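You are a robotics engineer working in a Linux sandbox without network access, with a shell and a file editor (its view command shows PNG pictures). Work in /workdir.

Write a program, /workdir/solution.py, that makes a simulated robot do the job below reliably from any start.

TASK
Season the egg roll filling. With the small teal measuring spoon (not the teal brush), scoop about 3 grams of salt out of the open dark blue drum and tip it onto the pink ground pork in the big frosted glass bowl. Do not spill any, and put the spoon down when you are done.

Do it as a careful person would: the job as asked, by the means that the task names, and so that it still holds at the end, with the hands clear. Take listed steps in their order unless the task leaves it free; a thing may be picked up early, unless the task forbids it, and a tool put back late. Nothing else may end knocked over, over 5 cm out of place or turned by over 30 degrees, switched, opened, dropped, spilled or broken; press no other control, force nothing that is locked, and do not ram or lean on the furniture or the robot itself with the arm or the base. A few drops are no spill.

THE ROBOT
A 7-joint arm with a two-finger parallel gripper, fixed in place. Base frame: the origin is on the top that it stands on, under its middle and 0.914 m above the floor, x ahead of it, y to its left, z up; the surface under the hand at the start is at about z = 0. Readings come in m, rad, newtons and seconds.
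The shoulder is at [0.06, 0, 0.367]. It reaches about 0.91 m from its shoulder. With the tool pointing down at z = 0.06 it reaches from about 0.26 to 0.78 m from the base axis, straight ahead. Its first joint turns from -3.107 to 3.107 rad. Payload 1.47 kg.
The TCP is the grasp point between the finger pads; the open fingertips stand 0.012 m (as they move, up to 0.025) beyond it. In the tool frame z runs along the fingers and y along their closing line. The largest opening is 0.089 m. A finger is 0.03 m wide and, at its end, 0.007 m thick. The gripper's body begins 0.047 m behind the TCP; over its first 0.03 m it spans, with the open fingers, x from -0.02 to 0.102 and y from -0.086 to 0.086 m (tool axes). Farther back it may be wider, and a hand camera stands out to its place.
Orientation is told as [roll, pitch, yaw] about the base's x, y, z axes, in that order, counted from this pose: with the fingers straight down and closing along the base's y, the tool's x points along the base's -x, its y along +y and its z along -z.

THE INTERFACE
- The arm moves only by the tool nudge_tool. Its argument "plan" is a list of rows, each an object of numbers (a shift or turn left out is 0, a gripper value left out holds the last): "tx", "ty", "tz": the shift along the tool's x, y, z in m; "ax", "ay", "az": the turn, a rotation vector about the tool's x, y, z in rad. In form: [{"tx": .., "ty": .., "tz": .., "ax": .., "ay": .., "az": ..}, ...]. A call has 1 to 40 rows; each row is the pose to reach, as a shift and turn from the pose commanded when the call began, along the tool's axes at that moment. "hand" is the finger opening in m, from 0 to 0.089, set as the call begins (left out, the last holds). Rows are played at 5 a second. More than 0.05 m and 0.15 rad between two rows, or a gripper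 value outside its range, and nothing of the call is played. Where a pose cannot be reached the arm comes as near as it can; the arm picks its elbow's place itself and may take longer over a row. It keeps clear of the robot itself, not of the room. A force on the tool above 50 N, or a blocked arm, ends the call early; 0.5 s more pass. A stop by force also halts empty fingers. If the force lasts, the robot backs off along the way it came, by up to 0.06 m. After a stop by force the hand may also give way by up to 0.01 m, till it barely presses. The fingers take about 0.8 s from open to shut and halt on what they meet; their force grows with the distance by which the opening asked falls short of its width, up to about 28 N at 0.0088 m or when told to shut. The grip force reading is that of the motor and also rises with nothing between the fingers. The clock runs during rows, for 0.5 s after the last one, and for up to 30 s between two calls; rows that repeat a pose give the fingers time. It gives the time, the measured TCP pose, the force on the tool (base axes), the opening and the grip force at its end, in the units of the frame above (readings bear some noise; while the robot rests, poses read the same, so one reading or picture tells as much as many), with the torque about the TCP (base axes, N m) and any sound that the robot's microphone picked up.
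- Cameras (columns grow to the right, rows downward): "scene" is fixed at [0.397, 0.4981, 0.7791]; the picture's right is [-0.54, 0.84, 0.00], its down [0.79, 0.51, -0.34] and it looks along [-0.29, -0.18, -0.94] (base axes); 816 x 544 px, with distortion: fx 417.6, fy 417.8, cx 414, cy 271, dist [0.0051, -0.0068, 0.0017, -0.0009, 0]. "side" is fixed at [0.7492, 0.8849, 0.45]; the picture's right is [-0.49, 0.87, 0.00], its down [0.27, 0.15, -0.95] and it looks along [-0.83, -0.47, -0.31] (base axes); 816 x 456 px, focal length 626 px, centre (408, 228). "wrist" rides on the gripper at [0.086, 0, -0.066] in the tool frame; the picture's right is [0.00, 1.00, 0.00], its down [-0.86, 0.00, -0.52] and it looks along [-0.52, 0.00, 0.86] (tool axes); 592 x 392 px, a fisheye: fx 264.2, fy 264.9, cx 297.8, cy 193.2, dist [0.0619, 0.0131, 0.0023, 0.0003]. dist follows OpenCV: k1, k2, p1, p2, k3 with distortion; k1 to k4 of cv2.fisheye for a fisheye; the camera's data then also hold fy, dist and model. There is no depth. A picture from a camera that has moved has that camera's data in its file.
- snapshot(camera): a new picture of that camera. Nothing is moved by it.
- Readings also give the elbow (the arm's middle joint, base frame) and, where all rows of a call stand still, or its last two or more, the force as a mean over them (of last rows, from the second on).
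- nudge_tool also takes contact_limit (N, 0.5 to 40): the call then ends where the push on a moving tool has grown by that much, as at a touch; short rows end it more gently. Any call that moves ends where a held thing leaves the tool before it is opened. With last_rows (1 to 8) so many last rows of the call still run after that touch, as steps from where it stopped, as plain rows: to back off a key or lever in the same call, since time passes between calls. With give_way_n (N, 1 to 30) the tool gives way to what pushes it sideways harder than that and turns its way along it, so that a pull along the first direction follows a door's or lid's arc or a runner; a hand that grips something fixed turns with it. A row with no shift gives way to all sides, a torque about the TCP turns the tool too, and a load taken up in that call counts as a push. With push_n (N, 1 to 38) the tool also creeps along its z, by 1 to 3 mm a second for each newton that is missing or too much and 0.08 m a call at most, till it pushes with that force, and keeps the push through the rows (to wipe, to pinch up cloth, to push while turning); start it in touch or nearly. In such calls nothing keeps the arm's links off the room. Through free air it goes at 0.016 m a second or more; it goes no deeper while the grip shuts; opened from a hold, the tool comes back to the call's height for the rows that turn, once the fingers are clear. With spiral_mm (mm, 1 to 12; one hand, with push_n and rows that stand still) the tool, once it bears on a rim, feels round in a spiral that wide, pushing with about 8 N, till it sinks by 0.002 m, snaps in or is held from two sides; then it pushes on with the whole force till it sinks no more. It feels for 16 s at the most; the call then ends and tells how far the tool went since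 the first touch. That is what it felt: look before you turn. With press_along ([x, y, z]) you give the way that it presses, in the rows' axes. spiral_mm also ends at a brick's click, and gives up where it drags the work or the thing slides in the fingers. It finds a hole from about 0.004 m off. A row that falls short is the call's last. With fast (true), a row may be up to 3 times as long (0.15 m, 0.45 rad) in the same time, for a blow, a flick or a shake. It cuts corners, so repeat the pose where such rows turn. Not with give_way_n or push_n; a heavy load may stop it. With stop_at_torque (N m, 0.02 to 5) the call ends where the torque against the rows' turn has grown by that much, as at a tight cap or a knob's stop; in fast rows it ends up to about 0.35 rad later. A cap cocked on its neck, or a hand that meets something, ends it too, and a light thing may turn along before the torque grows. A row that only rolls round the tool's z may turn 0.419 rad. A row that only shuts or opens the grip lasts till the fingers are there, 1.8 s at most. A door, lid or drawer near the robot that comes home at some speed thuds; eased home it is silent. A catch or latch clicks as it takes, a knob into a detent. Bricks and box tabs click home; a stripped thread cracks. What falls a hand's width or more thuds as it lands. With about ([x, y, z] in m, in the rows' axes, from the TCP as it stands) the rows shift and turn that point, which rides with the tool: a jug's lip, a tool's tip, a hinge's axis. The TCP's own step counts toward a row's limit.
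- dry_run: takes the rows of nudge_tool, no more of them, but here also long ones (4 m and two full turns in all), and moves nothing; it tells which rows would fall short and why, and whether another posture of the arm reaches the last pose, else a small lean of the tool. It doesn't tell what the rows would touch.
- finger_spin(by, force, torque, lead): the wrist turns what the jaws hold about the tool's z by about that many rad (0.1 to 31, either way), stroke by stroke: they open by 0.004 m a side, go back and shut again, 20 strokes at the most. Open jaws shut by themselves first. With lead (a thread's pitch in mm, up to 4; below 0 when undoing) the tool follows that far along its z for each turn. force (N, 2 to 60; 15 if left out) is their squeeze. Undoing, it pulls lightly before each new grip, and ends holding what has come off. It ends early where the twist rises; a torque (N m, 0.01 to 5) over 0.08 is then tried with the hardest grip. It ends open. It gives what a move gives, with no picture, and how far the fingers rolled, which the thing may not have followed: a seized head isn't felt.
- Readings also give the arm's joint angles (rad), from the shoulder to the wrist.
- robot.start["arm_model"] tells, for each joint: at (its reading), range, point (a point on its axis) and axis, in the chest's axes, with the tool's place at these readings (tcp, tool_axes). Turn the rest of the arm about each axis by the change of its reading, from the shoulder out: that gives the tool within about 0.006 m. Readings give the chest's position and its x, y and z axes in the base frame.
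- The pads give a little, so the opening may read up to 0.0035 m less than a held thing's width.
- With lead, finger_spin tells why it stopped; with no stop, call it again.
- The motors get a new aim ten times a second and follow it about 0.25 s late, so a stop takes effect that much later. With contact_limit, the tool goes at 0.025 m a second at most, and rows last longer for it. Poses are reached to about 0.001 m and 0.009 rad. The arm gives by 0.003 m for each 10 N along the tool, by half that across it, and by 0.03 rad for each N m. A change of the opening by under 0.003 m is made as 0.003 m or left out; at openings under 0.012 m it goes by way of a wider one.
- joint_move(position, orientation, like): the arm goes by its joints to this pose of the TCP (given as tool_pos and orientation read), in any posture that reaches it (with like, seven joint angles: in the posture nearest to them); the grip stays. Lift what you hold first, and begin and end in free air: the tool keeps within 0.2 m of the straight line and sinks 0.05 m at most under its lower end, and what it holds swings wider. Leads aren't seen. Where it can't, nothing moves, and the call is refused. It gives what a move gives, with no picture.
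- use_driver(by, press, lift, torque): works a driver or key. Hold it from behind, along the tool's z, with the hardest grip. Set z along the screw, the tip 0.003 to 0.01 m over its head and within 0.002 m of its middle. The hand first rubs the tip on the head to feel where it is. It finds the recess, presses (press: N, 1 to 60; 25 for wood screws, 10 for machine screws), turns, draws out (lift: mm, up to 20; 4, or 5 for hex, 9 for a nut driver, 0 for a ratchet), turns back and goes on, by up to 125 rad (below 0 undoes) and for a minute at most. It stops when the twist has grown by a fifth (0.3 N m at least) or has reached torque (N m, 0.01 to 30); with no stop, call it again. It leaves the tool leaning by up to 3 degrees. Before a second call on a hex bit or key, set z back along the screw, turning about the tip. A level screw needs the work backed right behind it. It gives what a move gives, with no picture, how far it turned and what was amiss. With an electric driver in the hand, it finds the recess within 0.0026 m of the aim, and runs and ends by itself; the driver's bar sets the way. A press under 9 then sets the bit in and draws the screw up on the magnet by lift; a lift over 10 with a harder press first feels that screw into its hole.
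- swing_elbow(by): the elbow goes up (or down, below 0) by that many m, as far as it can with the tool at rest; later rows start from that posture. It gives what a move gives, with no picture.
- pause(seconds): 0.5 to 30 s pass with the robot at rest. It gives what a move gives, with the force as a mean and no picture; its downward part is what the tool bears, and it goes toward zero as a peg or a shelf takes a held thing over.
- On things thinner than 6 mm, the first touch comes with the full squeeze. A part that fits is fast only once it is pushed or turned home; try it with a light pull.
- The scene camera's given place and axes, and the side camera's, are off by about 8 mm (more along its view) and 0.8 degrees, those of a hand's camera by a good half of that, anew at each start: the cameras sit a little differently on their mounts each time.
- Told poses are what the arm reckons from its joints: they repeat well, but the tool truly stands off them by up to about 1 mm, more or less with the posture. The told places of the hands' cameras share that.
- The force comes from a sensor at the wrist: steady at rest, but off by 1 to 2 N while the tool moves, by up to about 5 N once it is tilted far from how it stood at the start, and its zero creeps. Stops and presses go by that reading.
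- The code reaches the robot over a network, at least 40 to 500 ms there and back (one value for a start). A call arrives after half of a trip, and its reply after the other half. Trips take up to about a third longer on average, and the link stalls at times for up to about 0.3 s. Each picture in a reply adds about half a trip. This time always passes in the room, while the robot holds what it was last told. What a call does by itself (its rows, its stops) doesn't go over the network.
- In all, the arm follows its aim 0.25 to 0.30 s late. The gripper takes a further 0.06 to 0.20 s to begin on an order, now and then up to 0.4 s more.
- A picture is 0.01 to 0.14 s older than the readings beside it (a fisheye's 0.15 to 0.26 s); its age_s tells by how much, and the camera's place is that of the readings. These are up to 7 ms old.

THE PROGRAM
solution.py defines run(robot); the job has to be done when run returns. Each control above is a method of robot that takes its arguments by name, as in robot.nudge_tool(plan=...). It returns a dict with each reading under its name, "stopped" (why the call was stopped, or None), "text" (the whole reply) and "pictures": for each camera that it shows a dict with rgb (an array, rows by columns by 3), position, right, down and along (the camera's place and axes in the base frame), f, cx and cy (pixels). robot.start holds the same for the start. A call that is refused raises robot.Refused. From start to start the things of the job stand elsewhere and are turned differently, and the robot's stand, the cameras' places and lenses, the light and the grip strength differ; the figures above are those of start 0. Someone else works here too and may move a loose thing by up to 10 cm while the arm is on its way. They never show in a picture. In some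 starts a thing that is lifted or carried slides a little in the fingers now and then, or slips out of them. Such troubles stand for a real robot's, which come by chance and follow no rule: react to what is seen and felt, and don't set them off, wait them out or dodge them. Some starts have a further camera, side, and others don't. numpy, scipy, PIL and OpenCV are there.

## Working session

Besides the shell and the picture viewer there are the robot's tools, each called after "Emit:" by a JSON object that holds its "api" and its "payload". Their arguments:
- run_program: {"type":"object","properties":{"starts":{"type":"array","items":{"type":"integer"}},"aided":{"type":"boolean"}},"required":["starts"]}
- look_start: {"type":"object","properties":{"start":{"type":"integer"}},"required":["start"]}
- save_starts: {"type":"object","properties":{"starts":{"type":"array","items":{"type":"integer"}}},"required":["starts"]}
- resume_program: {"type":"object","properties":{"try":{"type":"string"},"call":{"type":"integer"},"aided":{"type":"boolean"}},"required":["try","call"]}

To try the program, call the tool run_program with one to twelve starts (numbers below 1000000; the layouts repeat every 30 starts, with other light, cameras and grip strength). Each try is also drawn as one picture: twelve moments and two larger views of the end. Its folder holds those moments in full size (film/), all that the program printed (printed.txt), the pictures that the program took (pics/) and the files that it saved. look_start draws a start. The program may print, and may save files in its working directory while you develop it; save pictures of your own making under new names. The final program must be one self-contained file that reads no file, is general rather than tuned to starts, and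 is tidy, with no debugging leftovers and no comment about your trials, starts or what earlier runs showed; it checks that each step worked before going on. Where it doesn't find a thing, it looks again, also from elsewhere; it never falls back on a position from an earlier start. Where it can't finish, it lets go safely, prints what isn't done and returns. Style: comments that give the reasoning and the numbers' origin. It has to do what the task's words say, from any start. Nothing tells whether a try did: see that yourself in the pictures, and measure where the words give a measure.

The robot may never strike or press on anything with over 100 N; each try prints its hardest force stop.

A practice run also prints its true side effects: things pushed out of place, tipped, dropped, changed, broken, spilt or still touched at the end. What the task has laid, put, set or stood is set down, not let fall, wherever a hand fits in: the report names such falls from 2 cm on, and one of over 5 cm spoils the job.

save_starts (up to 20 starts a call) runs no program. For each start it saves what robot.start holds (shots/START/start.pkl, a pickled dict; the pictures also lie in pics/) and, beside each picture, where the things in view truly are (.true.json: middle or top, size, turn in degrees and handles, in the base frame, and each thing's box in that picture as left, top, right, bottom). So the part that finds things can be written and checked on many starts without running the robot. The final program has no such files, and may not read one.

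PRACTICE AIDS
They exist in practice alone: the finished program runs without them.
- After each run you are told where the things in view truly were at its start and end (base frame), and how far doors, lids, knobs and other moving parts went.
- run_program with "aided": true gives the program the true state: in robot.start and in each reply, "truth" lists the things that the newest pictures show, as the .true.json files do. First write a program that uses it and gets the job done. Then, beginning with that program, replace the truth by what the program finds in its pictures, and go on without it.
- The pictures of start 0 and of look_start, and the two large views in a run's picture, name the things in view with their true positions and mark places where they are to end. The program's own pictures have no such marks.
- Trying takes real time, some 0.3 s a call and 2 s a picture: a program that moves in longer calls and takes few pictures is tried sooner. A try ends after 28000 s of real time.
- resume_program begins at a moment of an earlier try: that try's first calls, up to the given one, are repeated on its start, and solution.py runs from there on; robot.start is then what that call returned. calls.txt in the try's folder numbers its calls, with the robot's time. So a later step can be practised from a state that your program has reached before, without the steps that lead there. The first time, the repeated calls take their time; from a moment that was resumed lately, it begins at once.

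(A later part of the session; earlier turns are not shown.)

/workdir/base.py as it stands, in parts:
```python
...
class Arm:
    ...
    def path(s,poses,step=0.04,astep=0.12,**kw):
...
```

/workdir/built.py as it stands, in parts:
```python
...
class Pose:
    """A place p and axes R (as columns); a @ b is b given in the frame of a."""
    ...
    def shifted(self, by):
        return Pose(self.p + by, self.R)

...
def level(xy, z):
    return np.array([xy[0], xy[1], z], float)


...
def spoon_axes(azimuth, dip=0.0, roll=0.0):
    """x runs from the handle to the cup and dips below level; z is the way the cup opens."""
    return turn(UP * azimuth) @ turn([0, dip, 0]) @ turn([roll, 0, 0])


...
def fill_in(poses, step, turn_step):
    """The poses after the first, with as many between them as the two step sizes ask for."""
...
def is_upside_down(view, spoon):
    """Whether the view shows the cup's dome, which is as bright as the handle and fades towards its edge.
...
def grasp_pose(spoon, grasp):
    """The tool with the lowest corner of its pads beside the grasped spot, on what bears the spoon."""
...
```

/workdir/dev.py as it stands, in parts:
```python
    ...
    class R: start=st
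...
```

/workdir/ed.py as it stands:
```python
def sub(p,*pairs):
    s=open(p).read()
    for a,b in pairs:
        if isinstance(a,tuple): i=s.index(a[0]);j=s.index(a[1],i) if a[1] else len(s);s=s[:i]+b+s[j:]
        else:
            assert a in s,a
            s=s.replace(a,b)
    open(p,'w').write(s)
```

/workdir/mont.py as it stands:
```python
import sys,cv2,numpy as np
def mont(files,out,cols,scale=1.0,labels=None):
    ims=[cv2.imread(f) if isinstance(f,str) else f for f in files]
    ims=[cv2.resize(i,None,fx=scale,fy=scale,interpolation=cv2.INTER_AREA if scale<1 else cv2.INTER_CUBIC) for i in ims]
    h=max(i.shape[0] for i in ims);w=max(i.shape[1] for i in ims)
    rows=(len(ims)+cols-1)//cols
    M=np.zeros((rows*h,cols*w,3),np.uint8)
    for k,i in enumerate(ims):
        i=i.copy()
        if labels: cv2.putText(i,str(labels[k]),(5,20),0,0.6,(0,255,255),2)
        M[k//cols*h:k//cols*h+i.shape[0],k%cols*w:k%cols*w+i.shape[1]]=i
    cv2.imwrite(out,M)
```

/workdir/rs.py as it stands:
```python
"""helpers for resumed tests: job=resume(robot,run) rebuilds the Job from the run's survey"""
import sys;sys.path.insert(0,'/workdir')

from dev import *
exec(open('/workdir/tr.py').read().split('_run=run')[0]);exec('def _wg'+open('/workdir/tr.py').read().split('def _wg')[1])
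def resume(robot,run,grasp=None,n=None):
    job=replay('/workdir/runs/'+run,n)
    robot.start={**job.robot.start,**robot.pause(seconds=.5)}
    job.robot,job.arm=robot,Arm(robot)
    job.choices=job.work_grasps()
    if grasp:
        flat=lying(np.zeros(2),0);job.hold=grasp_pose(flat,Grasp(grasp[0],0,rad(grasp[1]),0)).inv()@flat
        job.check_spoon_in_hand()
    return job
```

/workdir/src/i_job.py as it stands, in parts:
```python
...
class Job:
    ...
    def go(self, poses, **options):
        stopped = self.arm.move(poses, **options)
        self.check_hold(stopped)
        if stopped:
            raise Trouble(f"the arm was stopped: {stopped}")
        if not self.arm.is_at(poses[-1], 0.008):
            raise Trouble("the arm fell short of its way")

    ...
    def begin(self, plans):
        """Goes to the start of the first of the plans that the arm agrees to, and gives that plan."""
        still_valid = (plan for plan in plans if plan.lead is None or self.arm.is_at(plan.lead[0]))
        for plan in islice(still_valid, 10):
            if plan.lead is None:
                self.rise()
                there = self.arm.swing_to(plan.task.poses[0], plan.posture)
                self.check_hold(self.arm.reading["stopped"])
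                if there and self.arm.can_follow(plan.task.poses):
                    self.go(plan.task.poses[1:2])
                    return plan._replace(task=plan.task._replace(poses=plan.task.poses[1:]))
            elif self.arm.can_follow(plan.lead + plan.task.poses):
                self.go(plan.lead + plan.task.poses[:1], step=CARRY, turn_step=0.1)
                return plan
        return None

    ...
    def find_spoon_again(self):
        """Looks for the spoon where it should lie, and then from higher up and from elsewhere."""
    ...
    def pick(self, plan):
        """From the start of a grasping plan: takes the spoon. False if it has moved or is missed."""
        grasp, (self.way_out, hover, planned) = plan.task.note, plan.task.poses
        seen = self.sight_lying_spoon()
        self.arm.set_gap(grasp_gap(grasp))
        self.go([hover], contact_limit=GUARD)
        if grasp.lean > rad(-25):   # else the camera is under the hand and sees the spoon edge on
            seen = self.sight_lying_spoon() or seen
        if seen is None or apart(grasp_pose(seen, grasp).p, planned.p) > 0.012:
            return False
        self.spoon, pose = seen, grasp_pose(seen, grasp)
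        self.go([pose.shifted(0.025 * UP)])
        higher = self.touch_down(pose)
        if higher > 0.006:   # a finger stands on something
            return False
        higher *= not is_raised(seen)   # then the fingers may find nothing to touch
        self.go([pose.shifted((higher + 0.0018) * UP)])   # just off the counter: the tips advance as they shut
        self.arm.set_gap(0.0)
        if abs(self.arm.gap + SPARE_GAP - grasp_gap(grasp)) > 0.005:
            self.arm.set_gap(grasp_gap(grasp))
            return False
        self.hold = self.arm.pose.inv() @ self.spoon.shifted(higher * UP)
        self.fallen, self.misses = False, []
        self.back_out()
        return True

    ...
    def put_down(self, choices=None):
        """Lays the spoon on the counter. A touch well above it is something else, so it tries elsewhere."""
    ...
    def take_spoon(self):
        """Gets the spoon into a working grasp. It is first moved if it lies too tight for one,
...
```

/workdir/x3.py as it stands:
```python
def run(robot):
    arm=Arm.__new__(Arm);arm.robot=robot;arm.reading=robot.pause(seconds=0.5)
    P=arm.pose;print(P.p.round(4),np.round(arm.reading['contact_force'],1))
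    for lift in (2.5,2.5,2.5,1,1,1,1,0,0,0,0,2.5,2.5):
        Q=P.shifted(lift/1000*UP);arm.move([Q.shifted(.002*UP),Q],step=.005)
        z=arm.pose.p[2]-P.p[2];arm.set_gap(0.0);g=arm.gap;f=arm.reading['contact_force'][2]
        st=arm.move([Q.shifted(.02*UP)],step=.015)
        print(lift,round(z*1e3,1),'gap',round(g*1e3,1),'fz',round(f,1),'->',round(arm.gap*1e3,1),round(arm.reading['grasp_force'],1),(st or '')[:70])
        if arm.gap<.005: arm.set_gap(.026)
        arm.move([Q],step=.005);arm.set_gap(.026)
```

View /workdir/runs/055_start161/film.png

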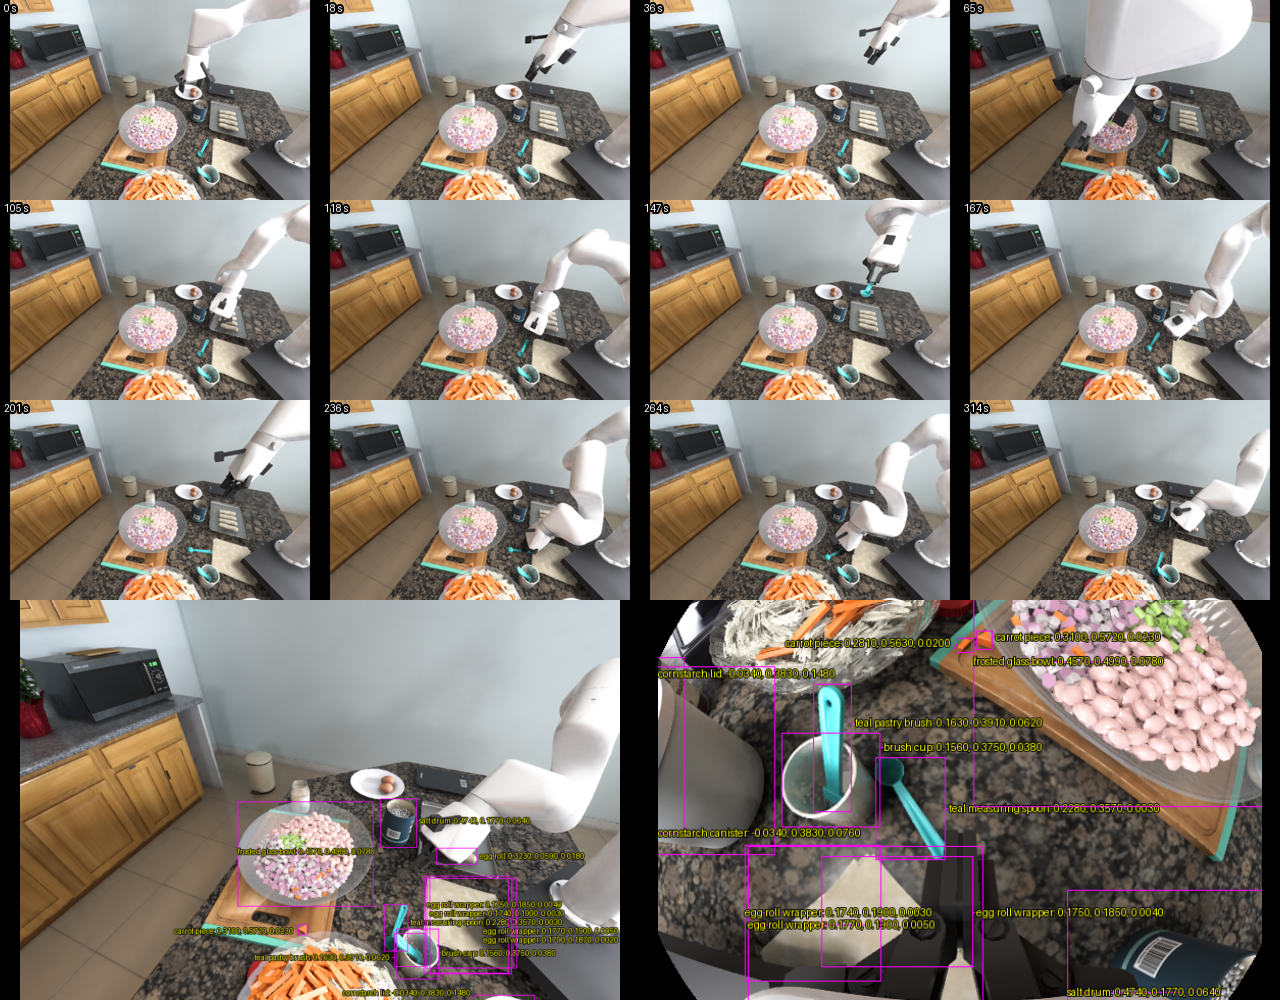

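```bash
cd /workdir && tail -22 runs/055_start161/calls.txt | tr '\n' ';'; ls runs/055_start161/pics | grep wrist.png | tail -12 | tr '\n' ' '; python - <<'E'
import glob,cv2
from mont import mont
F=sorted(glob.glob('runs/055_start161/pics/*_wrist.png'))[-6:]
mont([cv2.resize(cv2.imread(f)[60:360,150:450],None,fx=1.4,fy=1.4) for f in F],'v/a.png',3,1,[f[-14:] for f in F])
E
```

```text
120 271.0 s snapshot;121 273.0 s nudge_tool;122 275.9 s nudge_tool;123 282.0 s joint_move;124 282.3 s dry_run;125 284.5 s nudge_tool;126 285.8 s pause;127 286.1 s snapshot;128 288.4 s nudge_tool;129 293.4 s nudge_tool;130 294.7 s pause;131 294.9 s snapshot;132 296.3 s nudge_tool;133 300.1 s nudge_tool;134 301.1 s nudge_tool;135 303.7 s nudge_tool;136 306.4 s nudge_tool;137 307.7 s pause;138 308.0 s snapshot;139 313.1 s dry_run;140 313.3 s dry_run;141 314.1 s nudge_tool;077_wrist.png 093_wrist.png 099_wrist.png 105_wrist.png 108_wrist.png 111_wrist.png 140_wrist.png 144_wrist.png 161_wrist.png 169_wrist.png 173_wrist.png 181_wrist.png 
```

View /workdir/v/a.png

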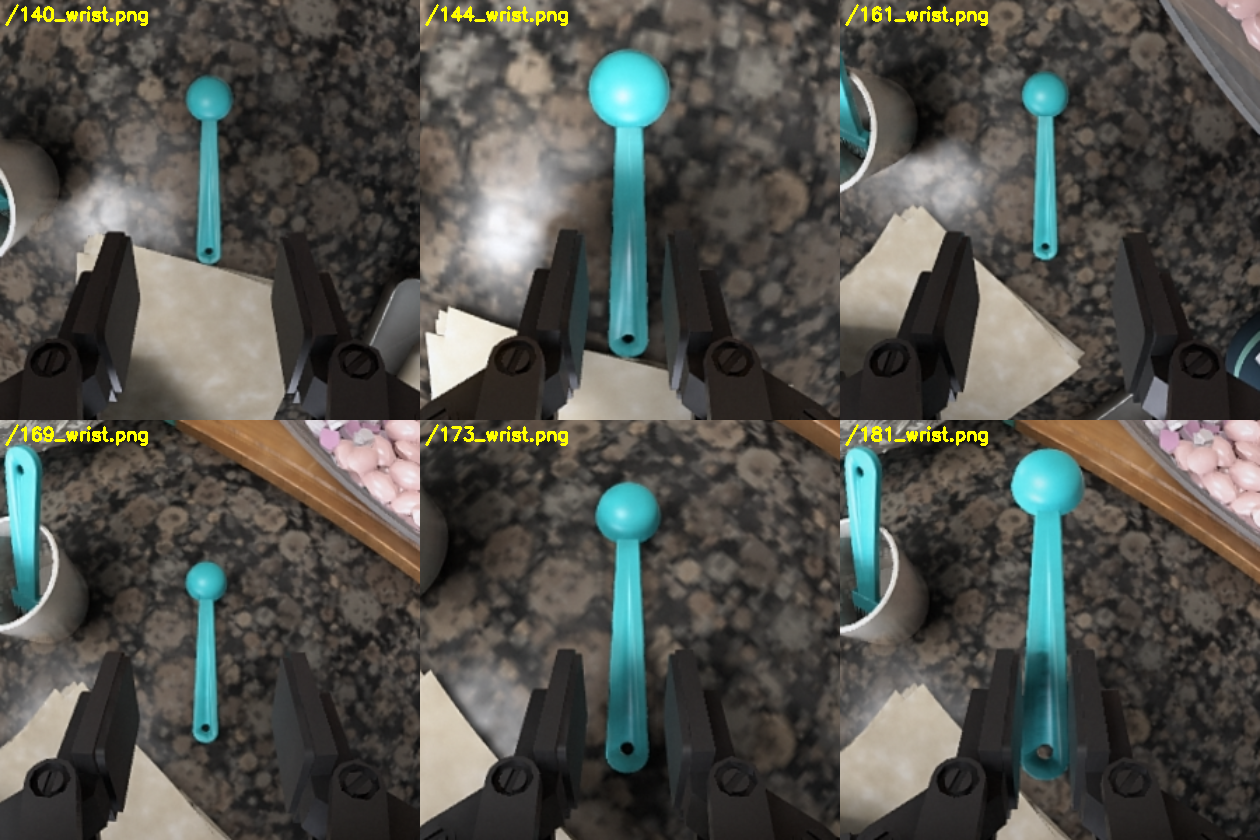

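```bash
cd /workdir && python - <<'E'
from ed import sub
sub('src/i_job.py',
("""        self.spoon, pose = seen, grasp_pose(seen, grasp)
        self.go([pose.shifted(0.025 * UP)])
""","""        self.spoon, pose, lift = seen, grasp_pose(seen, grasp), 0.0018   # the tips advance as they shut
        if self.setbacks and is_upside_down(self.view, seen):
            # The handle then lies flat and only 3 mm high, and it looks about 10 mm longer than it is.
            pose, lift = pose.shifted(level(0.015 * seen.R[:, 0], 0)), 0.0003
        self.go([pose.shifted(0.025 * UP)])
"""),
("""        self.go([pose.shifted((higher + 0.0018) * UP)])   # just off the counter: the tips advance as they shut
""","""        self.go([pose.shifted((higher + lift) * UP)])
"""))
E
cat > solution.py <<'E'
import sys;sys.path.insert(0,'/workdir')
from rs import *
def run(robot):
    j=resume(robot,'050_start161',(.088,45));j.setbacks=1
    j.hold=j.hold@Pose(np.zeros(3),spoon_axes(0,roll=np.pi))
    mv=j.arm.move
    def move(p,**k):
        r=mv(p,**k)
        if k.get('turn_step')==.05 and p: print('arc',r,len(fill_in(p,.005,.05)),j.arm.pose.p[2],j.arm.reading['contact_force'],j.arm.gap)
        return r
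    j.arm.move=move
    sg=j.arm.set_gap
    def gap(g):
        sg(g)
        if g==0: print('shut',j.arm.gap,j.arm.reading['contact_force'][2])
    j.arm.set_gap=gap
    j.put_down(j.choices);j.find_spoon_again();j.take_spoon()
E
```

```text
(no output)
```

```bash
cd /workdir && ls && cat solution.py | head -60 && cat rs.py && wc -l src/*.py
```

```text
__pycache__
at.py
base.py
built.py
cam.py
chk.py
cups.py
cv.py
dev.py
e1.py
e2.py
e3.py
e4.py
e5.py
e6.py
e7.py
ed.py
fin.py
hv.py
kin.py
lab.py
mk.py
mont.py
pics
pv.py
rs.py
runs
shots
sl.py
sol_047.py
solution.py
sp.py
src
src_bak4
src_bak5
src_bak6
src_bak6b
src_bak7
src_bak8
start0
summ.py
t.py
t1.py
t2.py
t3.py
t4.py
t5.py
tr.py
v
x.py
x1.py
x2.py
x2d.py
x2h.py
x3.py
x4.py
xs.py
y.py
import sys;sys.path.insert(0,'/workdir')
from rs import *
def run(robot):
    j=resume(robot,'050_start161',(.088,45));j.setbacks=1
    j.hold=j.hold@Pose(np.zeros(3),spoon_axes(0,roll=np.pi))
    mv=j.arm.move
    def move(p,**k):
        r=mv(p,**k)
        if k.get('turn_step')==.05 and p: print('arc',r,len(fill_in(p,.005,.05)),j.arm.pose.p[2],j.arm.reading['contact_force'],j.arm.gap)
        return r
    j.arm.move=move
    sg=j.arm.set_gap
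    def gap(g):
        sg(g)
        if g==0: print('shut',j.arm.gap,j.arm.reading['contact_force'][2])
    j.arm.set_gap=gap
    j.put_down(j.choices);j.find_spoon_again();j.take_spoon()
"""helpers for resumed tests: job=resume(robot,run) rebuilds the Job from the run's survey"""
import sys;sys.path.insert(0,'/workdir')

from dev import *
exec(open('/workdir/tr.py').read().split('_run=run')[0]);exec('def _wg'+open('/workdir/tr.py').read().split('def _wg')[1])
def resume(robot,run,grasp=None,n=None):
    job=replay('/workdir/runs/'+run,n)
    robot.start={**job.robot.start,**robot.pause(seconds=.5)}
    job.robot,job.arm=robot,Arm(robot)
    job.choices=job.work_grasps()
    if grasp:
        flat=lying(np.zeros(2),0);job.hold=grasp_pose(flat,Grasp(grasp[0],0,rad(grasp[1]),0)).inv()@flat
        job.check_spoon_in_hand()
    return job
   29 src/a_head.py
   85 src/b_geom.py
  161 src/c_arm.py
  149 src/d_cam.py
   45 src/e_hand.py
  174 src/f_spoon.py
  196 src/g_room.py
  253 src/h_plan.py
  645 src/i_job.py
 1737 total
```

```bash
cd /workdir && cat src/i_job.py
```

```text
# ------------------------------------------------------------------ the job

OPEN = 0.089
CARRY = 0.025   # m in 0.2 s: gentle enough to keep the grains in the cup
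WANTED, EMPTY = 3.0, 0.35   # g; a glint in the empty cup can pass for one grain
GRAIN = 0.28   # g: 50 grains weigh 14 g on the kitchen scale
GUARD = 6.0   # N: well over the sensor's 2 N of error in motion, and too little to shift the bowl

# Grasps to work with. The camera faces the cup, so that it can count the salt, and the hand leans
# back over the handle, so that it needn't point upwards to tip the cup over.
WORK_LEANS = ((rad(45), 0.0), (rad(53), 0.05), (rad(60), 0.15), (rad(38), 0.25))
WORK_SPOTS = ((0.088, 0.0), (0.075, 0.15))   # far back, there is more handle to slide along
# Any sound grasp, just to move the spoon. Only near the cup is it high enough for a rolled hand.
ANY_GRASPS = [(Grasp(back, rad(flip), rad(lean), rad(roll)),
               0.02 * abs(roll) + 3 * abs(back - 0.05) + 0.002 * abs(lean))
              for back in (0.0, 0.03, 0.05, 0.07, 0.09) for flip in (0, 180) for lean in (-35, -20, 0, 20, 40, 55)
              for roll in ((0, -10, 10) if back < 0.06 else (0,))]
# For the tightest places: the cup is round, so the hand needn't stand square to the handle.
CUP_GRASPS = [(Grasp(0.0, rad(flip + askew), rad(lean), rad(roll)), 0.01 * abs(roll) + 0.002 * abs(askew))
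              for flip in (0, 180) for askew in range(-45, 46, 15) for lean in range(-30, 51, 10)
              for roll in (-14, -7, 0, 7, 14)]


def rotated(plans, by):
    """The plans with the first few last, so that a new attempt isn't the same as one that failed."""
    by %= len(plans) or 1
    return plans[by:] + plans[:by]


def effort(plan):
    return 0.25 * (plan.lead is None) - plan.merit


class Lost(Trouble):
    """The spoon has left the fingers."""


class Job:
    def __init__(self, robot):
        self.robot, self.arm = robot, Arm(robot)
        self.mount = Pose(np.zeros(3), np.eye(3))
        self.stations = []
        self.room = self.planner = None
        self.bowl = self.pork = self.drum = self.salt = None
        self.spoon = None     # its pose while it lies
        self.fallen = False   # whether it has slipped out since it was last held
        self.misses = []      # where it lay at the attempts to take it since then
        self.hold = None      # its pose in the tool frame while it is held
        self.way_out = None   # the pose in free air from which the hand came down to the counter
        self.choices = None   # the grasps that are fit for scooping
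        self.view = None      # the latest picture of the spoon
        self.load = 0.0       # grams in the cup
        self.given = 0.0      # grams on the pork
        self.dug = SKIMMING   # the depth down to which the strokes have cleared their way through the salt
        self.furrows = []     # the azimuths of strokes that went as deep as they can, or failed
        self.setbacks = 0     # how often the spoon has slid, slipped out or been overfilled

    # -- moving and looking

    def go(self, poses, **options):
        stopped = self.arm.move(poses, **options)
        self.check_hold(stopped)
        if stopped:
            raise Trouble(f"the arm was stopped: {stopped}")
        if not self.arm.is_at(poses[-1], 0.008):
            raise Trouble("the arm fell short of its way")

    def check_hold(self, stopped=None):
        if self.hold and (self.arm.gap < 0.005 or "left the tool" in (stopped or "")):
            contents = " with salt in it" if self.load >= EMPTY else ""
            self.part_with_spoon()
            raise Lost("the spoon slipped out of the fingers" + contents)

    def part_with_spoon(self):
        held = self.arm.pose @ self.hold
        self.spoon = lying(held.p, azimuth_of(held.R[:, 0]))
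        self.hold, self.fallen, self.load = None, True, 0.0
        self.setbacks += 1

    def back_out(self):
        """Leaves the counter the way the hand came."""
        if self.way_out:
            self.go([self.arm.pose.shifted(0.02 * UP), self.way_out], step=0.015)
            self.way_out = None

    def rise(self):
        """Up to the travelling height. Where straight up is too far for the arm, or too near the
        post on its stand, it slants towards the free space in front of the robot."""
        self.back_out()
        for aside in (0.0, 0.06, 0.12):
            pose = self.arm.pose
            if pose.p[2] < TRAVEL - 0.01:
                front = heading(azimuth_of([0.45, 0] - pose.p[:2]))
                self.check_hold(self.arm.move([pose.at_height(TRAVEL).shifted(aside * front)], step=CARRY))
        if self.arm.pose.p[2] < TRAVEL - 0.01:
            raise Trouble("the arm can't rise from where it is")

    def begin(self, plans):
        """Goes to the start of the first of the plans that the arm agrees to, and gives that plan."""
        still_valid = (plan for plan in plans if plan.lead is None or self.arm.is_at(plan.lead[0]))
        for plan in islice(still_valid, 10):
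            if plan.lead is None:
                self.rise()
                there = self.arm.swing_to(plan.task.poses[0], plan.posture)
                self.check_hold(self.arm.reading["stopped"])
                if there and self.arm.can_follow(plan.task.poses):
                    self.go(plan.task.poses[1:2])
                    return plan._replace(task=plan.task._replace(poses=plan.task.poses[1:]))
            elif self.arm.can_follow(plan.lead + plan.task.poses):
                self.go(plan.lead + plan.task.poses[:1], step=CARRY, turn_step=0.1)
                return plan
        return None

    def look(self):
        self.arm.reading = self.robot.pause(seconds=0.5)   # pictures are up to 0.26 s old
        view = View(self.robot.snapshot(camera="wrist")["pictures"]["wrist"], self.mount)
        fingers = [] if self.hold else finger_parts(self.arm.gap)   # a held handle shows between them
        view.hide([self.arm.pose.apply(part) for part in fingers + body_parts()[:1]])
        return view

    # -- finding the things

    def station(self, target, swivel):
        """Three pictures from 0.47 m above the target, or from as near to that as is easy to reach."""
        self.rise()
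        if self.arm.gap < OPEN - 0.01:
            self.arm.set_gap(OPEN)
        model = self.arm.model
        bearing = min(azimuth_of(target - model.shoulder), rad(100))   # the stand's post is at 130 degrees
        eye = level(model.shoulder + np.clip(apart(target, model.shoulder), 0.36, 0.73) * heading(bearing), 0.47)
        facing = bearing + swivel
        # The camera looks 31 degrees back from the fingers; they would hide what lies further back.
        R = tool_axes(facing, rad(17) + np.arctan2((target - eye) @ heading(facing), 0.42))
        poses = [Pose(eye + 0.04 * heading(facing + a) - R @ CAMERA, R) for a in rad([0, 120, 240])]
        q, there = model.solve(np.vstack([self.arm.joints, model.seeds(eye)]), poses[0].p, R, 30, ease=0.3)
        if not there.any() or not self.arm.swing_to(poses[0], min(q[there], key=lambda a: np.abs(a[2::2]).sum())):
            return []
        views = [self.look()]
        for pose in poses[1:]:
            self.arm.move([pose])
            if not self.arm.is_at(pose, 0.03):
                return []
            views.append(self.look())
        return views

    def lookouts(self, first):
        """Places to look from: the first one, then others ever further round the robot."""
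        shoulder = self.arm.model.shoulder
        return [first] + [shoulder + reach * heading(azimuth_of(first - shoulder) + rad(swing))
                          for swing in (25, -25, 65, -65, 110, -110, 155, -155) for reach in (0.33, 0.7)]

    def survey(self):
        """Looks round till pork, drum and spoon are found, each in pictures from right above it.

        Four stations at least make a clean map. The hand faces another way at each of them,
        which lets align tell the camera's mount."""
        lookouts = self.lookouts(self.arm.pose.p if self.spoon is None else self.spoon.p)
        self.stations, visited, found = [], [], []
        while True:
            wanted = found + self.hunches() + (lookouts if len(found) < 3 or len(self.stations) < 4 else [])
            wanted = [place for place in wanted if all(apart(place, seen) > 0.15 for seen in visited)]
            if not wanted:
                break
            visited.append(wanted[0])
            if views := self.station(wanted[0], (-0.5, 0.5, 0.0)[len(self.stations) % 3]):
                self.stations.append(views)
                self.mount = align([view for views in self.stations[-5:] for view in views], self.mount, True)
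                found = self.find_things()
        if len(found) < 3:
            names = [name for name in ("pork", "drum", "spoon") if getattr(self, name) is None]
            raise Trouble("could not find the " + " or the ".join(names))
        self.salt = self.room.salt_level(self.drum)
        self.room.take_out(self.spoon)
        self.settle()

    def hunches(self):
        """Places where the map so far shows something like a vessel that is still missing."""
        if not self.stations:
            return []
        return ((self.room.bowl_guesses()[:3] if self.pork is None else [])
                + (self.room.drum_guesses()[:2] if self.drum is None else []))

    def find_spoon_again(self):
        """Looks for the spoon where it should lie, and then from higher up and from elsewhere."""
        self.back_out()
        self.arm.set_gap(PEEP_GAP)
        seen = self.sight_lying_spoon()
        for number, place in enumerate(self.lookouts(self.spoon.p)):
            if seen is None and (views := self.station(place, (0.0, 0.5, -0.5)[number % 3])):
                align(views, self.mount, False)
                seen = self.spoon_in(views)
        if seen is None:
            raise Trouble("could not find the spoon again")
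        self.spoon = seen
        if is_raised(seen):
            self.settle()
        self.arm.set_gap(PEEP_GAP)

    def spoon_in(self, views):
        vessels = [place for place in (self.bowl, self.drum) if self.fallen and place is not None]
        return next(filter(None, (find_spoon(views, vessel) for vessel in [None] + vessels)), None)

    def find_things(self):
        self.room = room = Room(self.stations, self.arm.model.shoulder)
        self.bowl = room.vessel(room.bowl_guesses(), BOWL_RADIUS, BOWL_TOP)
        self.drum = room.vessel(room.drum_guesses(), DRUM_RADIUS, DRUM_TOP)
        self.pork = None if self.bowl is None else pork_spot(room.nearest_views(self.bowl), self.bowl)
        near = self.spoon and self.spoon_in(room.nearest_views(self.spoon.p, 9))
        self.spoon = near or self.spoon_in(room.views[-9:])
        return [place for place in (self.pork, self.drum, self.spoon and self.spoon.p) if place is not None]

    def settle(self):
        self.room.settle(self.bowl, self.drum, self.spoon)
        self.planner = Planner(self.arm.model, self.room)

    def sight_spoon(self, guess, slack, pivot=None):
        """The spoon's pose near the guess in a new picture, or None if it isn't there."""
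        self.view = self.look()
        fits = []
        for slide in (0, -0.012, 0.012, -0.025, 0.025):
            fits.append(fit_spoon([self.view], guess.shifted(slide * guess.R[:, 0]), slack, pivot))
            if fits[-1][1][0] > 0.8:
                break
        pose, (share,) = max(fits, key=lambda fit: fit[1][0])
        return pose if share > 0.6 else None

    def sight_lying_spoon(self):
        seen = self.sight_spoon(self.spoon, LYING)   # a shift along its sloping axis changes its height
        return seen and fit_spoon([self.view], seen.at_height(self.spoon.p[2]), LYING)[0]

    def check_spoon_in_hand(self):
        """Measures how the spoon sits now, as it may slide in the fingers."""
        self.check_hold()
        expected = self.arm.pose @ self.hold
        seen = self.sight_spoon(expected, HELD, self.arm.pose.apply(pad_corner(HELD_GAP)))
        self.check_hold()
        if seen is None:
            raise Trouble("the spoon isn't where it should be in the fingers")
        self.hold = self.arm.pose.inv() @ seen
        self.setbacks += expected.inv().apply(seen.p)[0] < -0.005

    # -- taking the spoon and putting it down

    def work_grasps(self):
        """The grasps, with their costs, with which the arm can scoop in the drum."""
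        choices, flat = [], lying(np.zeros(2), 0)
        for (lean, lean_cost), (back, back_cost) in product(WORK_LEANS, WORK_SPOTS):
            grasp = Grasp(back, 0.0, lean, 0.0)
            hold = grasp_pose(flat, grasp).inv() @ flat
            plans = self.planner.by_swing(self.planner.scoops(self.drum, self.salt, hold))
            if plans:
                choices.append((grasp, lean_cost + back_cost + 0.4 - plans[0].merit))
        if not choices:
            raise Trouble("the drum is out of reach")
        least = min(cost for _, cost in choices)
        return [(grasp, cost - least) for grasp, cost in choices]

    def touch_down(self, pose):
        """Goes straight down to about the pose till it touches. Gives how much higher that was."""
        self.check_hold(self.arm.move([pose.shifted(-0.008 * UP)], step=0.002, contact_limit=3))
        return self.arm.pose.p[2] - pose.p[2]

    def pick(self, plan):
        """From the start of a grasping plan: takes the spoon. False if it has moved or is missed."""
        grasp, (self.way_out, hover, planned) = plan.task.note, plan.task.poses
        seen = self.sight_lying_spoon()
        self.arm.set_gap(grasp_gap(grasp))
        self.go([hover], contact_limit=GUARD)
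        if grasp.lean > rad(-25):   # else the camera is under the hand and sees the spoon edge on
            seen = self.sight_lying_spoon() or seen
        if seen is None or apart(grasp_pose(seen, grasp).p, planned.p) > 0.012:
            return False
        self.spoon, pose, lift = seen, grasp_pose(seen, grasp), 0.0018   # the tips advance as they shut
        if self.setbacks and is_upside_down(self.view, seen):
            # The handle then lies flat and only 3 mm high, and it looks about 10 mm longer than it is.
            pose, lift = pose.shifted(level(0.015 * seen.R[:, 0], 0)), 0.0003
        self.go([pose.shifted(0.025 * UP)])
        higher = self.touch_down(pose)
        if higher > 0.006:   # a finger stands on something
            return False
        higher *= not is_raised(seen)   # then the fingers may find nothing to touch
        self.go([pose.shifted((higher + lift) * UP)])
        self.arm.set_gap(0.0)
        if abs(self.arm.gap + SPARE_GAP - grasp_gap(grasp)) > 0.005:
            self.arm.set_gap(grasp_gap(grasp))
            return False
        self.hold = self.arm.pose.inv() @ self.spoon.shifted(higher * UP)
        self.fallen, self.misses = False, []
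        self.back_out()
        return True

    def slide(self, plan):
< truncated lines 295-329 >
...lf.planner.approaches(first, gap, self.hold, cost, place)[:1]]
            if len(tasks) == 30:
                yield from self.plans_for(tasks)[:6]
                tasks = []
        yield from self.plans_for(tasks)

    def put_down(self, choices=None):
        """Lays the spoon on the counter. A touch well above it is something else, so it tries elsewhere."""
        gap, blocked = self.arm.gap + SPARE_GAP, []
        while len(blocked) < 4:
            plan = (choices and self.begin(self.ways_down(blocked, choices))) or self.begin(self.ways_down(blocked))
            if plan is None:
                break
            self.way_out, hover, pose, *rest = plan.task.poses
            self.check_hold(self.arm.move([hover], contact_limit=GUARD))
            if self.arm.is_at(hover) and self.touch_down(pose) < 0.015:
                self.arm.move(rest, step=0.005, turn_step=0.05, contact_limit=3 * GUARD)
                self.spoon, self.hold = plan.task.note, None
                self.arm.set_gap(gap)
                return self.back_out()
            blocked.append(plan.task.note.p)
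            self.back_out()
        raise Trouble("found no place to put the spoon down")

    def plans_for(self, tasks, least=-np.inf):
        """Plans of at least that merit to get to one of the tasks. The spoon is carried low and
        direct where the arm can, and never swung by the joints while there is salt in it."""
        plans = []
        if not (self.hold and self.load >= EMPTY):
            plans += self.planner.by_swing(tasks)
        if self.hold:
            plans += self.planner.by_transit(tasks, self.arm.pose, self.arm.joints, self.arm.gap, self.hold)
        return sorted((plan for plan in plans if plan.merit > least), key=effort)

    def take_spoon(self):
        """Gets the spoon into a working grasp. It is first moved if it lies too tight for one,
        and turned over if it has fallen on its face."""
        self.choices = self.choices or self.work_grasps()
        self.arm.set_gap(PEEP_GAP)
        for _ in range(10):
            skip = sum(apart(self.spoon.p, place) < 0.01 for place in self.misses) ** 2   # go another way next
            self.misses.append(self.spoon.p)
            tasks = [] if is_raised(self.spoon) else self.planner.grasps(self.spoon, self.choices)
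            if plan := self.begin(self.plans_for(tasks, -0.15)[skip:]):
                if self.pick(plan):
                    self.weigh()
                    if not (self.setbacks and is_upside_down(self.view, self.arm.pose @ self.hold)):
                        return
                    self.hold, self.load = self.hold @ Pose(np.zeros(3), spoon_axes(0, roll=np.pi)), 0.0
                    self.put_down(self.choices)
            else:
                self.make_room(skip)
            self.find_spoon_again()
        raise Trouble("could not get hold of the spoon")

    def make_room(self, skip):
        """Moves the spoon to a freer place: by any sound grasp, else by drawing it, else by a tight grasp."""
        grasps = rotated(self.plans_for(self.planner.grasps(self.spoon, ANY_GRASPS)), skip)
        plan = self.begin(plan for plan in grasps if plan.merit > -0.2)
        if plan is None:
            slides = self.plans_for(self.planner.slides(self.spoon, ANY_GRASPS[::3]))
            if plan := self.begin(rotated(slides, skip)):
                return self.slide(plan)
            # Stereo makes things about 5 mm fatter than they are, which the last resort makes use of.
            tight = Planner(self.arm.model, self.room, daring=0.006).grasps(self.spoon, ANY_GRASPS + CUP_GRASPS)
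            plan = self.begin(rotated(self.plans_for(tight), skip))
        if plan is None:
            raise Trouble("the hand can't get at the spoon")
        if self.pick(plan):
            if is_raised(self.spoon):
                self.spoon = self.spoon.at_height(CUP_DEPTH)
                self.rise()
                self.settle()
            self.put_down(self.choices)

    def renew_grasp(self):
        """Lays the spoon down and takes it anew if it has slid far in the fingers. Gives whether it did.

        The handle tapers towards the cup, so a slide brings the cup nearer, and 25 mm from it the
        spoon is hardly held. With 60 mm, there is enough handle left for the way to the bowl. The
        salt goes back into the drum first, as it would spill if the new grasp failed."""
        if -self.hold.inv().apply(pad_corner(HELD_GAP))[0] > 0.06:
            return False
        self.return_salt()
        self.put_down(self.choices)
        self.find_spoon_again()
        self.take_spoon()
        return True

    # -- the salt

    def weigh(self):
        """Grams of salt in the level cup, as counted in a new picture."""
        self.check_spoon_in_hand()
        self.load = GRAIN * count_grains(self.view, self.arm.pose @ self.hold)
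        return self.load

    def look_past_spoon(self):
        """A picture with the fingers and the held spoon masked, as its cup would pass for a rim."""
        view = self.look()
        solids = finger_parts(self.arm.gap) + np.split(self.hold.apply(OUTLINE), [len(CUP_OUTLINE)])
        view.hide([self.arm.pose.apply(solid) for solid in solids], 5)
        return view

    def follow(self, place, radius, top):
        """From over a vessel: how far it stands from the place where it was, as someone may have moved it.

        From low down little of the rim is in sight, which is enough to confirm its place only. A new
        place is measured with more pictures from high up, where the hand hides less."""
        self.check_spoon_in_hand()
        seen, _ = rim_near([self.view], place, radius, top, 0.11)   # it may have been moved by 0.1 m
        if apart(seen, place) < 0.007:
            return seen - place
        views = [self.look_past_spoon()]
        self.rise()
        high = self.arm.pose
        for aside in ((0, 0.08, 0), (-0.13, 0.07, 0), (-0.13, -0.07, 0), (0, -0.08, 0)):
            pose = high.shifted(spoon_axes(tool_azimuth(high)) @ aside)
            if self.arm.can_follow([pose]):
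                self.go([pose], step=CARRY)
                views.append(self.look_past_spoon())
        seen, fit = rim_near(views, place, radius, top, 0.11)
        if fit < 0.35:
            raise Trouble("the drum or the bowl is no longer where it was")
        return seen - place

    def tips_on_pork(self):
        return self.planner.tips(level(self.pork, BOWL_TOP + 0.03), 0.28, self.hold)

    def tips_in_drum(self):
        return self.planner.tips(level(self.drum, DRUM_TOP + 0.027), 0.2, self.hold)

    def tipping_allowed(self, scoops):
        """Those of the plans to scoop after which the arm can tip the cup out on the pork: its posture
        can't be changed once there is salt. Several ways to that, and to tip it back, come first."""
        tips, narrow = (self.tips_on_pork(), self.tips_in_drum()), []
        for plan in scoops[:24]:
            onward, back = (len(self.planner.by_transit(tasks, plan.task.poses[-1], plan.end, HELD_GAP, self.hold))
                            for tasks in tips)
            if min(onward, back) >= 3:
                yield plan
            elif onward:
                narrow.append((onward * (back + 0.1), plan))
        yield from (plan for _, plan in sorted(narrow, key=lambda pair: -pair[0]))

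    def begin_scoop(self):
        for _ in range(2):   # a swing that fails half way leaves the arm elsewhere
            scoops = self.plans_for(self.planner.scoops(self.drum, self.salt, self.hold, self.furrows))
            # A stroke that takes the wrist through its straight posture may spin the joints beside it.
            scoops.sort(key=lambda plan: effort(plan) + 0.25 * (plan.end[5] < 0.35))
            if plan := self.begin(self.tipping_allowed(scoops)):
                return plan
        raise Trouble("found no way to scoop")

    def go_to_drum(self):
        """Brings the spoon over the drum, wherever that stands now. Gives the azimuth and dip of the strokes."""
        plan = self.begin_scoop()
        shift = self.follow(self.drum, DRUM_RADIUS, DRUM_TOP)
        self.room.carry_over(self.drum, self.drum + shift, DRUM_RADIUS)
        self.drum = self.drum + shift
        if not self.arm.is_at(plan.task.poses[0]):   # it has gone up to look for the drum
            self.settle()
            plan = self.begin_scoop()
        return plan.task.note

    def turn_over(self, plan):
        """From the start of a tipping plan: turns the cup over and back. Gives whether it is empty."""
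        poses = plan.task.poses
        for shake in (0.0, 0.006, 0.012):
            stopped = self.arm.move(poses[1:] + [poses[-1].shifted(z * shake * UP) for z in (1, 0, 1, 0, 0)],
                                    step=0.018, turn_step=0.13)
            self.check_hold(stopped)
            reached = np.argmin([np.linalg.norm(turn_vector(pose.R.T @ self.arm.pose.R)) for pose in poses])
            self.go(poses[:max(reached, 1)][::-1], step=0.025, turn_step=0.13)
            if self.weigh() < EMPTY:
                return True
            if reached < len(poses) - 1:
                break
        return False

    def empty_cup(self, tips, check=None):
        """Tips the salt out by one of the plans that tips makes; if some stays, by another."""
        failed = 0
        for _ in range(5):
            plan = self.begin(rotated(self.plans_for(tips()), 2 * failed))
            if plan is None:
                break
            if (check is None or check(plan)) and self.arm.can_follow(plan.task.poses):
                if self.turn_over(plan):
                    return
                failed += 1
        raise Trouble("found no way to tip the salt out")

    def return_salt(self):
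        if self.load >= EMPTY:
            self.empty_cup(self.tips_in_drum)

    def stroke(self, azimuth, dip):
        """Draws the cup through the salt and weighs it. Gives whether the stroke went through."""
        poses = [spoon @ self.hold.inv() for spoon in scoop_path(self.drum, self.salt, azimuth, dip, self.dug)]
        self.load = WANTED   # it counts as full till it is weighed
        stopped = self.arm.move(poses, step=0.005, turn_step=0.08, contact_limit=2 * GUARD)
        self.check_hold(stopped)
        through = not stopped and self.arm.is_at(poses[-1], 0.008)
        if not through:
            self.go([self.arm.pose.shifted(0.05 * UP), poses[-1]], step=0.01)
        self.weigh()
        return through

    def measure_out(self):
        """Strokes through the salt, each time a little deeper, till the cup holds the amount.

        What is in the cup stays there in a stroke, and each mm more adds about 1 g; the strokes aim
        low, as salt is easier added than taken off. The amount is right within a grain and a quarter.
        After setbacks two grains will do, since each further stroke risks a spill."""
        way, idle = None, 0
        for _ in range(50):
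            if abs(self.load - WANTED) < GRAIN * min(1.25 + 0.35 * self.setbacks, 2):
                return
            if self.load > WANTED:
                self.return_salt()
                way, self.setbacks = None, self.setbacks + 1
            if self.renew_grasp() or way is None:
                way = self.go_to_drum()
            before = self.load
            self.dug = min(self.dug + max(0.0009 * (WANTED - before - 0.4), 0.0003) + 0.0004 * idle, DEEPEST)
            through = self.stroke(*way)
            idle = idle + 1 if self.load < before + GRAIN else 0
            if not through:
                self.return_salt()   # without the nod, grains may perch on the lip
            if not through or self.dug == DEEPEST:
                self.furrows.append(way[0])
                way, idle, self.dug = None, 0, self.dug / 2   # the crater in the middle stays
        raise Trouble("could not measure out the salt")

    def sprinkle(self):
        """Carries the level spoon over the pork and empties it there."""
        looked = False

        def over_pork(plan):
            nonlocal looked
            if not looked:
                looked = True
                shift = self.follow(self.bowl, BOWL_RADIUS, BOWL_TOP)
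                if np.linalg.norm(shift) > 0.007:
                    self.room.carry_over(self.bowl, self.bowl + shift, BOWL_RADIUS)
                    self.bowl, self.pork = self.bowl + shift, self.pork + shift
                    self.settle()
            if not self.arm.is_at(plan.task.poses[0]):
                return False
            self.given = self.given or self.load
            return True

        self.empty_cup(self.tips_on_pork, over_pork)

    # -- the whole

    def work(self):
        """The job from where it stands, with the spoon lying at a known place."""
        self.take_spoon()
        if not self.given:
            self.measure_out()
        if self.load >= EMPTY:
            self.sprinkle()
        self.put_down()
        self.find_spoon_again()

    def let_go(self):
        """After a mishap: salt back into the drum, the spoon onto the counter, the hand clear."""
        with suppress(Exception):
            self.back_out()
        with suppress(Exception):
            if self.hold and not self.given:
                self.return_salt()
        with suppress(Exception):
            if self.hold:
                self.put_down()
        if self.hold:   # no way was found: lower it onto whatever is below
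            self.arm.move([self.arm.pose.at_height(0.0)], step=0.005, contact_limit=3)
            self.part_with_spoon()
            self.arm.set_gap(self.arm.gap + SPARE_GAP)
        self.way_out = None
        with suppress(Exception):
            self.rise()

    def season(self):
        """Does the job, and takes it up again after mishaps. Gives whether it got to the end.

        A lost spoon is looked for. After other trouble the map is in doubt, so it is made anew."""
        take_stock, surveys = self.survey, 0
        for _ in range(16):
            try:
                take_stock()
                self.work()
                self.rise()
                return True
            except Lost as lost:
                print(f"Mishap: {lost}.")
                take_stock = self.find_spoon_again
            except Exception as trouble:   # also a refused call, or pictures that nothing can be made of
                print(f"Mishap: {trouble}.")
                take_stock, surveys = self.survey, surveys + 1
                if surveys == 4:
                    break
                self.let_go()
        self.let_go()
        return False


def run(robot):
    job = Job(robot)
    if job.season():
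        print(f"About {job.given:.1f} g of salt are on the pork, and the spoon is put down.")
    elif job.given:
        print("Not done: the salt is tipped on the pork, but the spoon isn't known to be put down properly.")
    else:
        print("Not done: no salt has been put on the pork.")
```

Emit:
{"api": "resume_program", "payload": {"try": "runs/050_start161", "call": 58}}

```text
start 161: the program ran to its end; ended at 408 s after 156 calls; force stops 0; side effects: measuring spoon is still touched; picture: runs/056_start161/film.png
truly, at the start (base frame, m): teal measuring spoon middle [0.281, 0.281, 0.003], turned -62.0 degrees; salt drum middle [0.474, 0.177, 0.064], turned -45.0 degrees; frosted glass bowl middle [0.457, 0.499, 0.078], turned -45.0 degrees; teal pastry brush middle [0.163, 0.391, 0.062], turned 64.0 degrees; cutting board middle [0.503, 0.535, 0.008], turned -37.0 degrees; brush cup middle [0.156, 0.375, 0.038], turned -45.0 degrees; carrot piece middle [0.31, 0.572, 0.023], turned -25.0 degrees; egg roll middle [0.323, 0.059, 0.018], turned 42.0 degrees; egg roll wrapper middle [0.177, 0.19, 0.005], its own corners [[0.049, 0.201, 0.003], [0.163, 0.065, 0.005], [0.301, 0.179, 0.005], [0.186, 0.315, 0.004]], 100% lying open; egg roll wrapper middle [0.179, 0.187, 0.002], its own corners [[0.051, 0.182, 0.002], [0.181, 0.061, 0.001], [0.304, 0.191, 0.002], [0.173, 0.312, 0.002]], 100% lying open; egg roll wrapper middle [0.174, 0.19, 0.003], its own corners [[0.046, 0.197, 0.002], [0.165, 0.064, 0.002], [0.298, 0.183, 0.003], [0.179, 0.316, 0.002]], 100% lying open; egg roll wrapper middle [0.175, 0.185, 0.004], its own corners [[0.049, 0.176, 0.004], [0.182, 0.059, 0.004], [0.3, 0.193, 0.004], [0.165, 0.31, 0.004]],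 100% lying open; egg roll wrapper middle [0.175, 0.188, 0.001], its own corners [[0.047, 0.19, 0.001], [0.171, 0.061, 0.001], [0.3, 0.185, 0.001], [0.176, 0.313, 0.001]], 100% lying open; garlic powder jar middle [0.742, 0.41, 0.056], turned -30.0 degrees; egg roll middle [0.355, 0.027, 0.018], turned 45.0 degrees; egg roll middle [0.387, -0.005, 0.018], turned 48.0 degrees
truly, at the end (base frame, m): teal measuring spoon middle [0.301, 0.347, 0.133], turned -67.0 degrees; salt drum middle [0.474, 0.177, 0.064], turned -45.0 degrees; frosted glass bowl middle [0.457, 0.499, 0.078], turned -45.0 degrees; teal pastry brush middle [0.163, 0.391, 0.062], turned 64.0 degrees; brush cup middle [0.156, 0.375, 0.038], turned -45.0 degrees; egg roll wrapper middle [0.177, 0.19, 0.005], its own corners [[0.049, 0.201, 0.003], [0.163, 0.065, 0.005], [0.301, 0.179, 0.005], [0.186, 0.315, 0.004]], 100% lying open; egg roll wrapper middle [0.179, 0.187, 0.002], its own corners [[0.051, 0.182, 0.002], [0.181, 0.061, 0.001], [0.304, 0.191, 0.002], [0.173, 0.312, 0.002]], 100% lying open; egg roll wrapper middle [0.174, 0.19, 0.003], its own corners [[0.046, 0.197, 0.002], [0.165, 0.064, 0.002], [0.298, 0.183, 0.003], [0.179, 0.316, 0.002]], 100% lying open; egg roll wrapper middle [0.175, 0.185, 0.004], its own corners [[0.049, 0.176, 0.004], [0.182, 0.059, 0.004], [0.3, 0.193, 0.004], [0.165, 0.31, 0.004]], 100% lying open; egg roll wrapper middle [0.175, 0.188, 0.001], its own corners [[0.047, 0.19, 0.001], [0.171, 0.061, 0.001], [0.3, 0.185, 0.001], [0.176, 0.313, 0.001]], 100% lying open; egg roll middle [0.323, 0.059, 0.018], turned 42.0 degrees; carrot piece middle [0.281, 0.563, 0.02], turned 55.0 degrees; carrot piece middle [0.31, 0.572, 0.023], turned -25.0 degrees; egg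 roll middle [0.355, 0.027, 0.018], turned 45.0 degrees; cutting board middle [0.503, 0.535, 0.008], turned -37.0 degrees; egg roll middle [0.387, -0.005, 0.018], turned 48.0 degrees
159 begin 0.61 sw [0.31,0.36]; arc stopped in row 15: the held thing left the tool; the commanded pose is now the measured one 16 0.0637 [0.5, 1.7, 0.9] 0.0
178 put_d ; 201 find_ [0.301, 0.356]; 203 begin ; 235 begin 0.20 sw [0.09,3.14,-0.35,0.0]; shut 0.0156 1.5
257 pick True; 265 begin 0.51 tr [0.39,0.3]; 279 put_d ; 284 find_ [0.392, 0.3]; 295 begin 0.22 sw [0.09,0.0,0.79,0.0]; shut 0.0156 -1.1
316 pick True; 318 moved 4,-5; w2.2=0.04; 337 begin 0.66 sw [0.28,0.4]; 346 touch 2; arc stopped in row 13: the held thing left the tool; the commanded pose is now the measured one 13 0.0615 [0.1, 1.0, 0.9] 0.0
355 put_d ; 378 find_ [0.282, 0.391]; 384 begin 0.07 sw [0.09,0.0,0.79,0.0]; shut 0.0161 1.0
406 pick True; w2.2=0.07;
```

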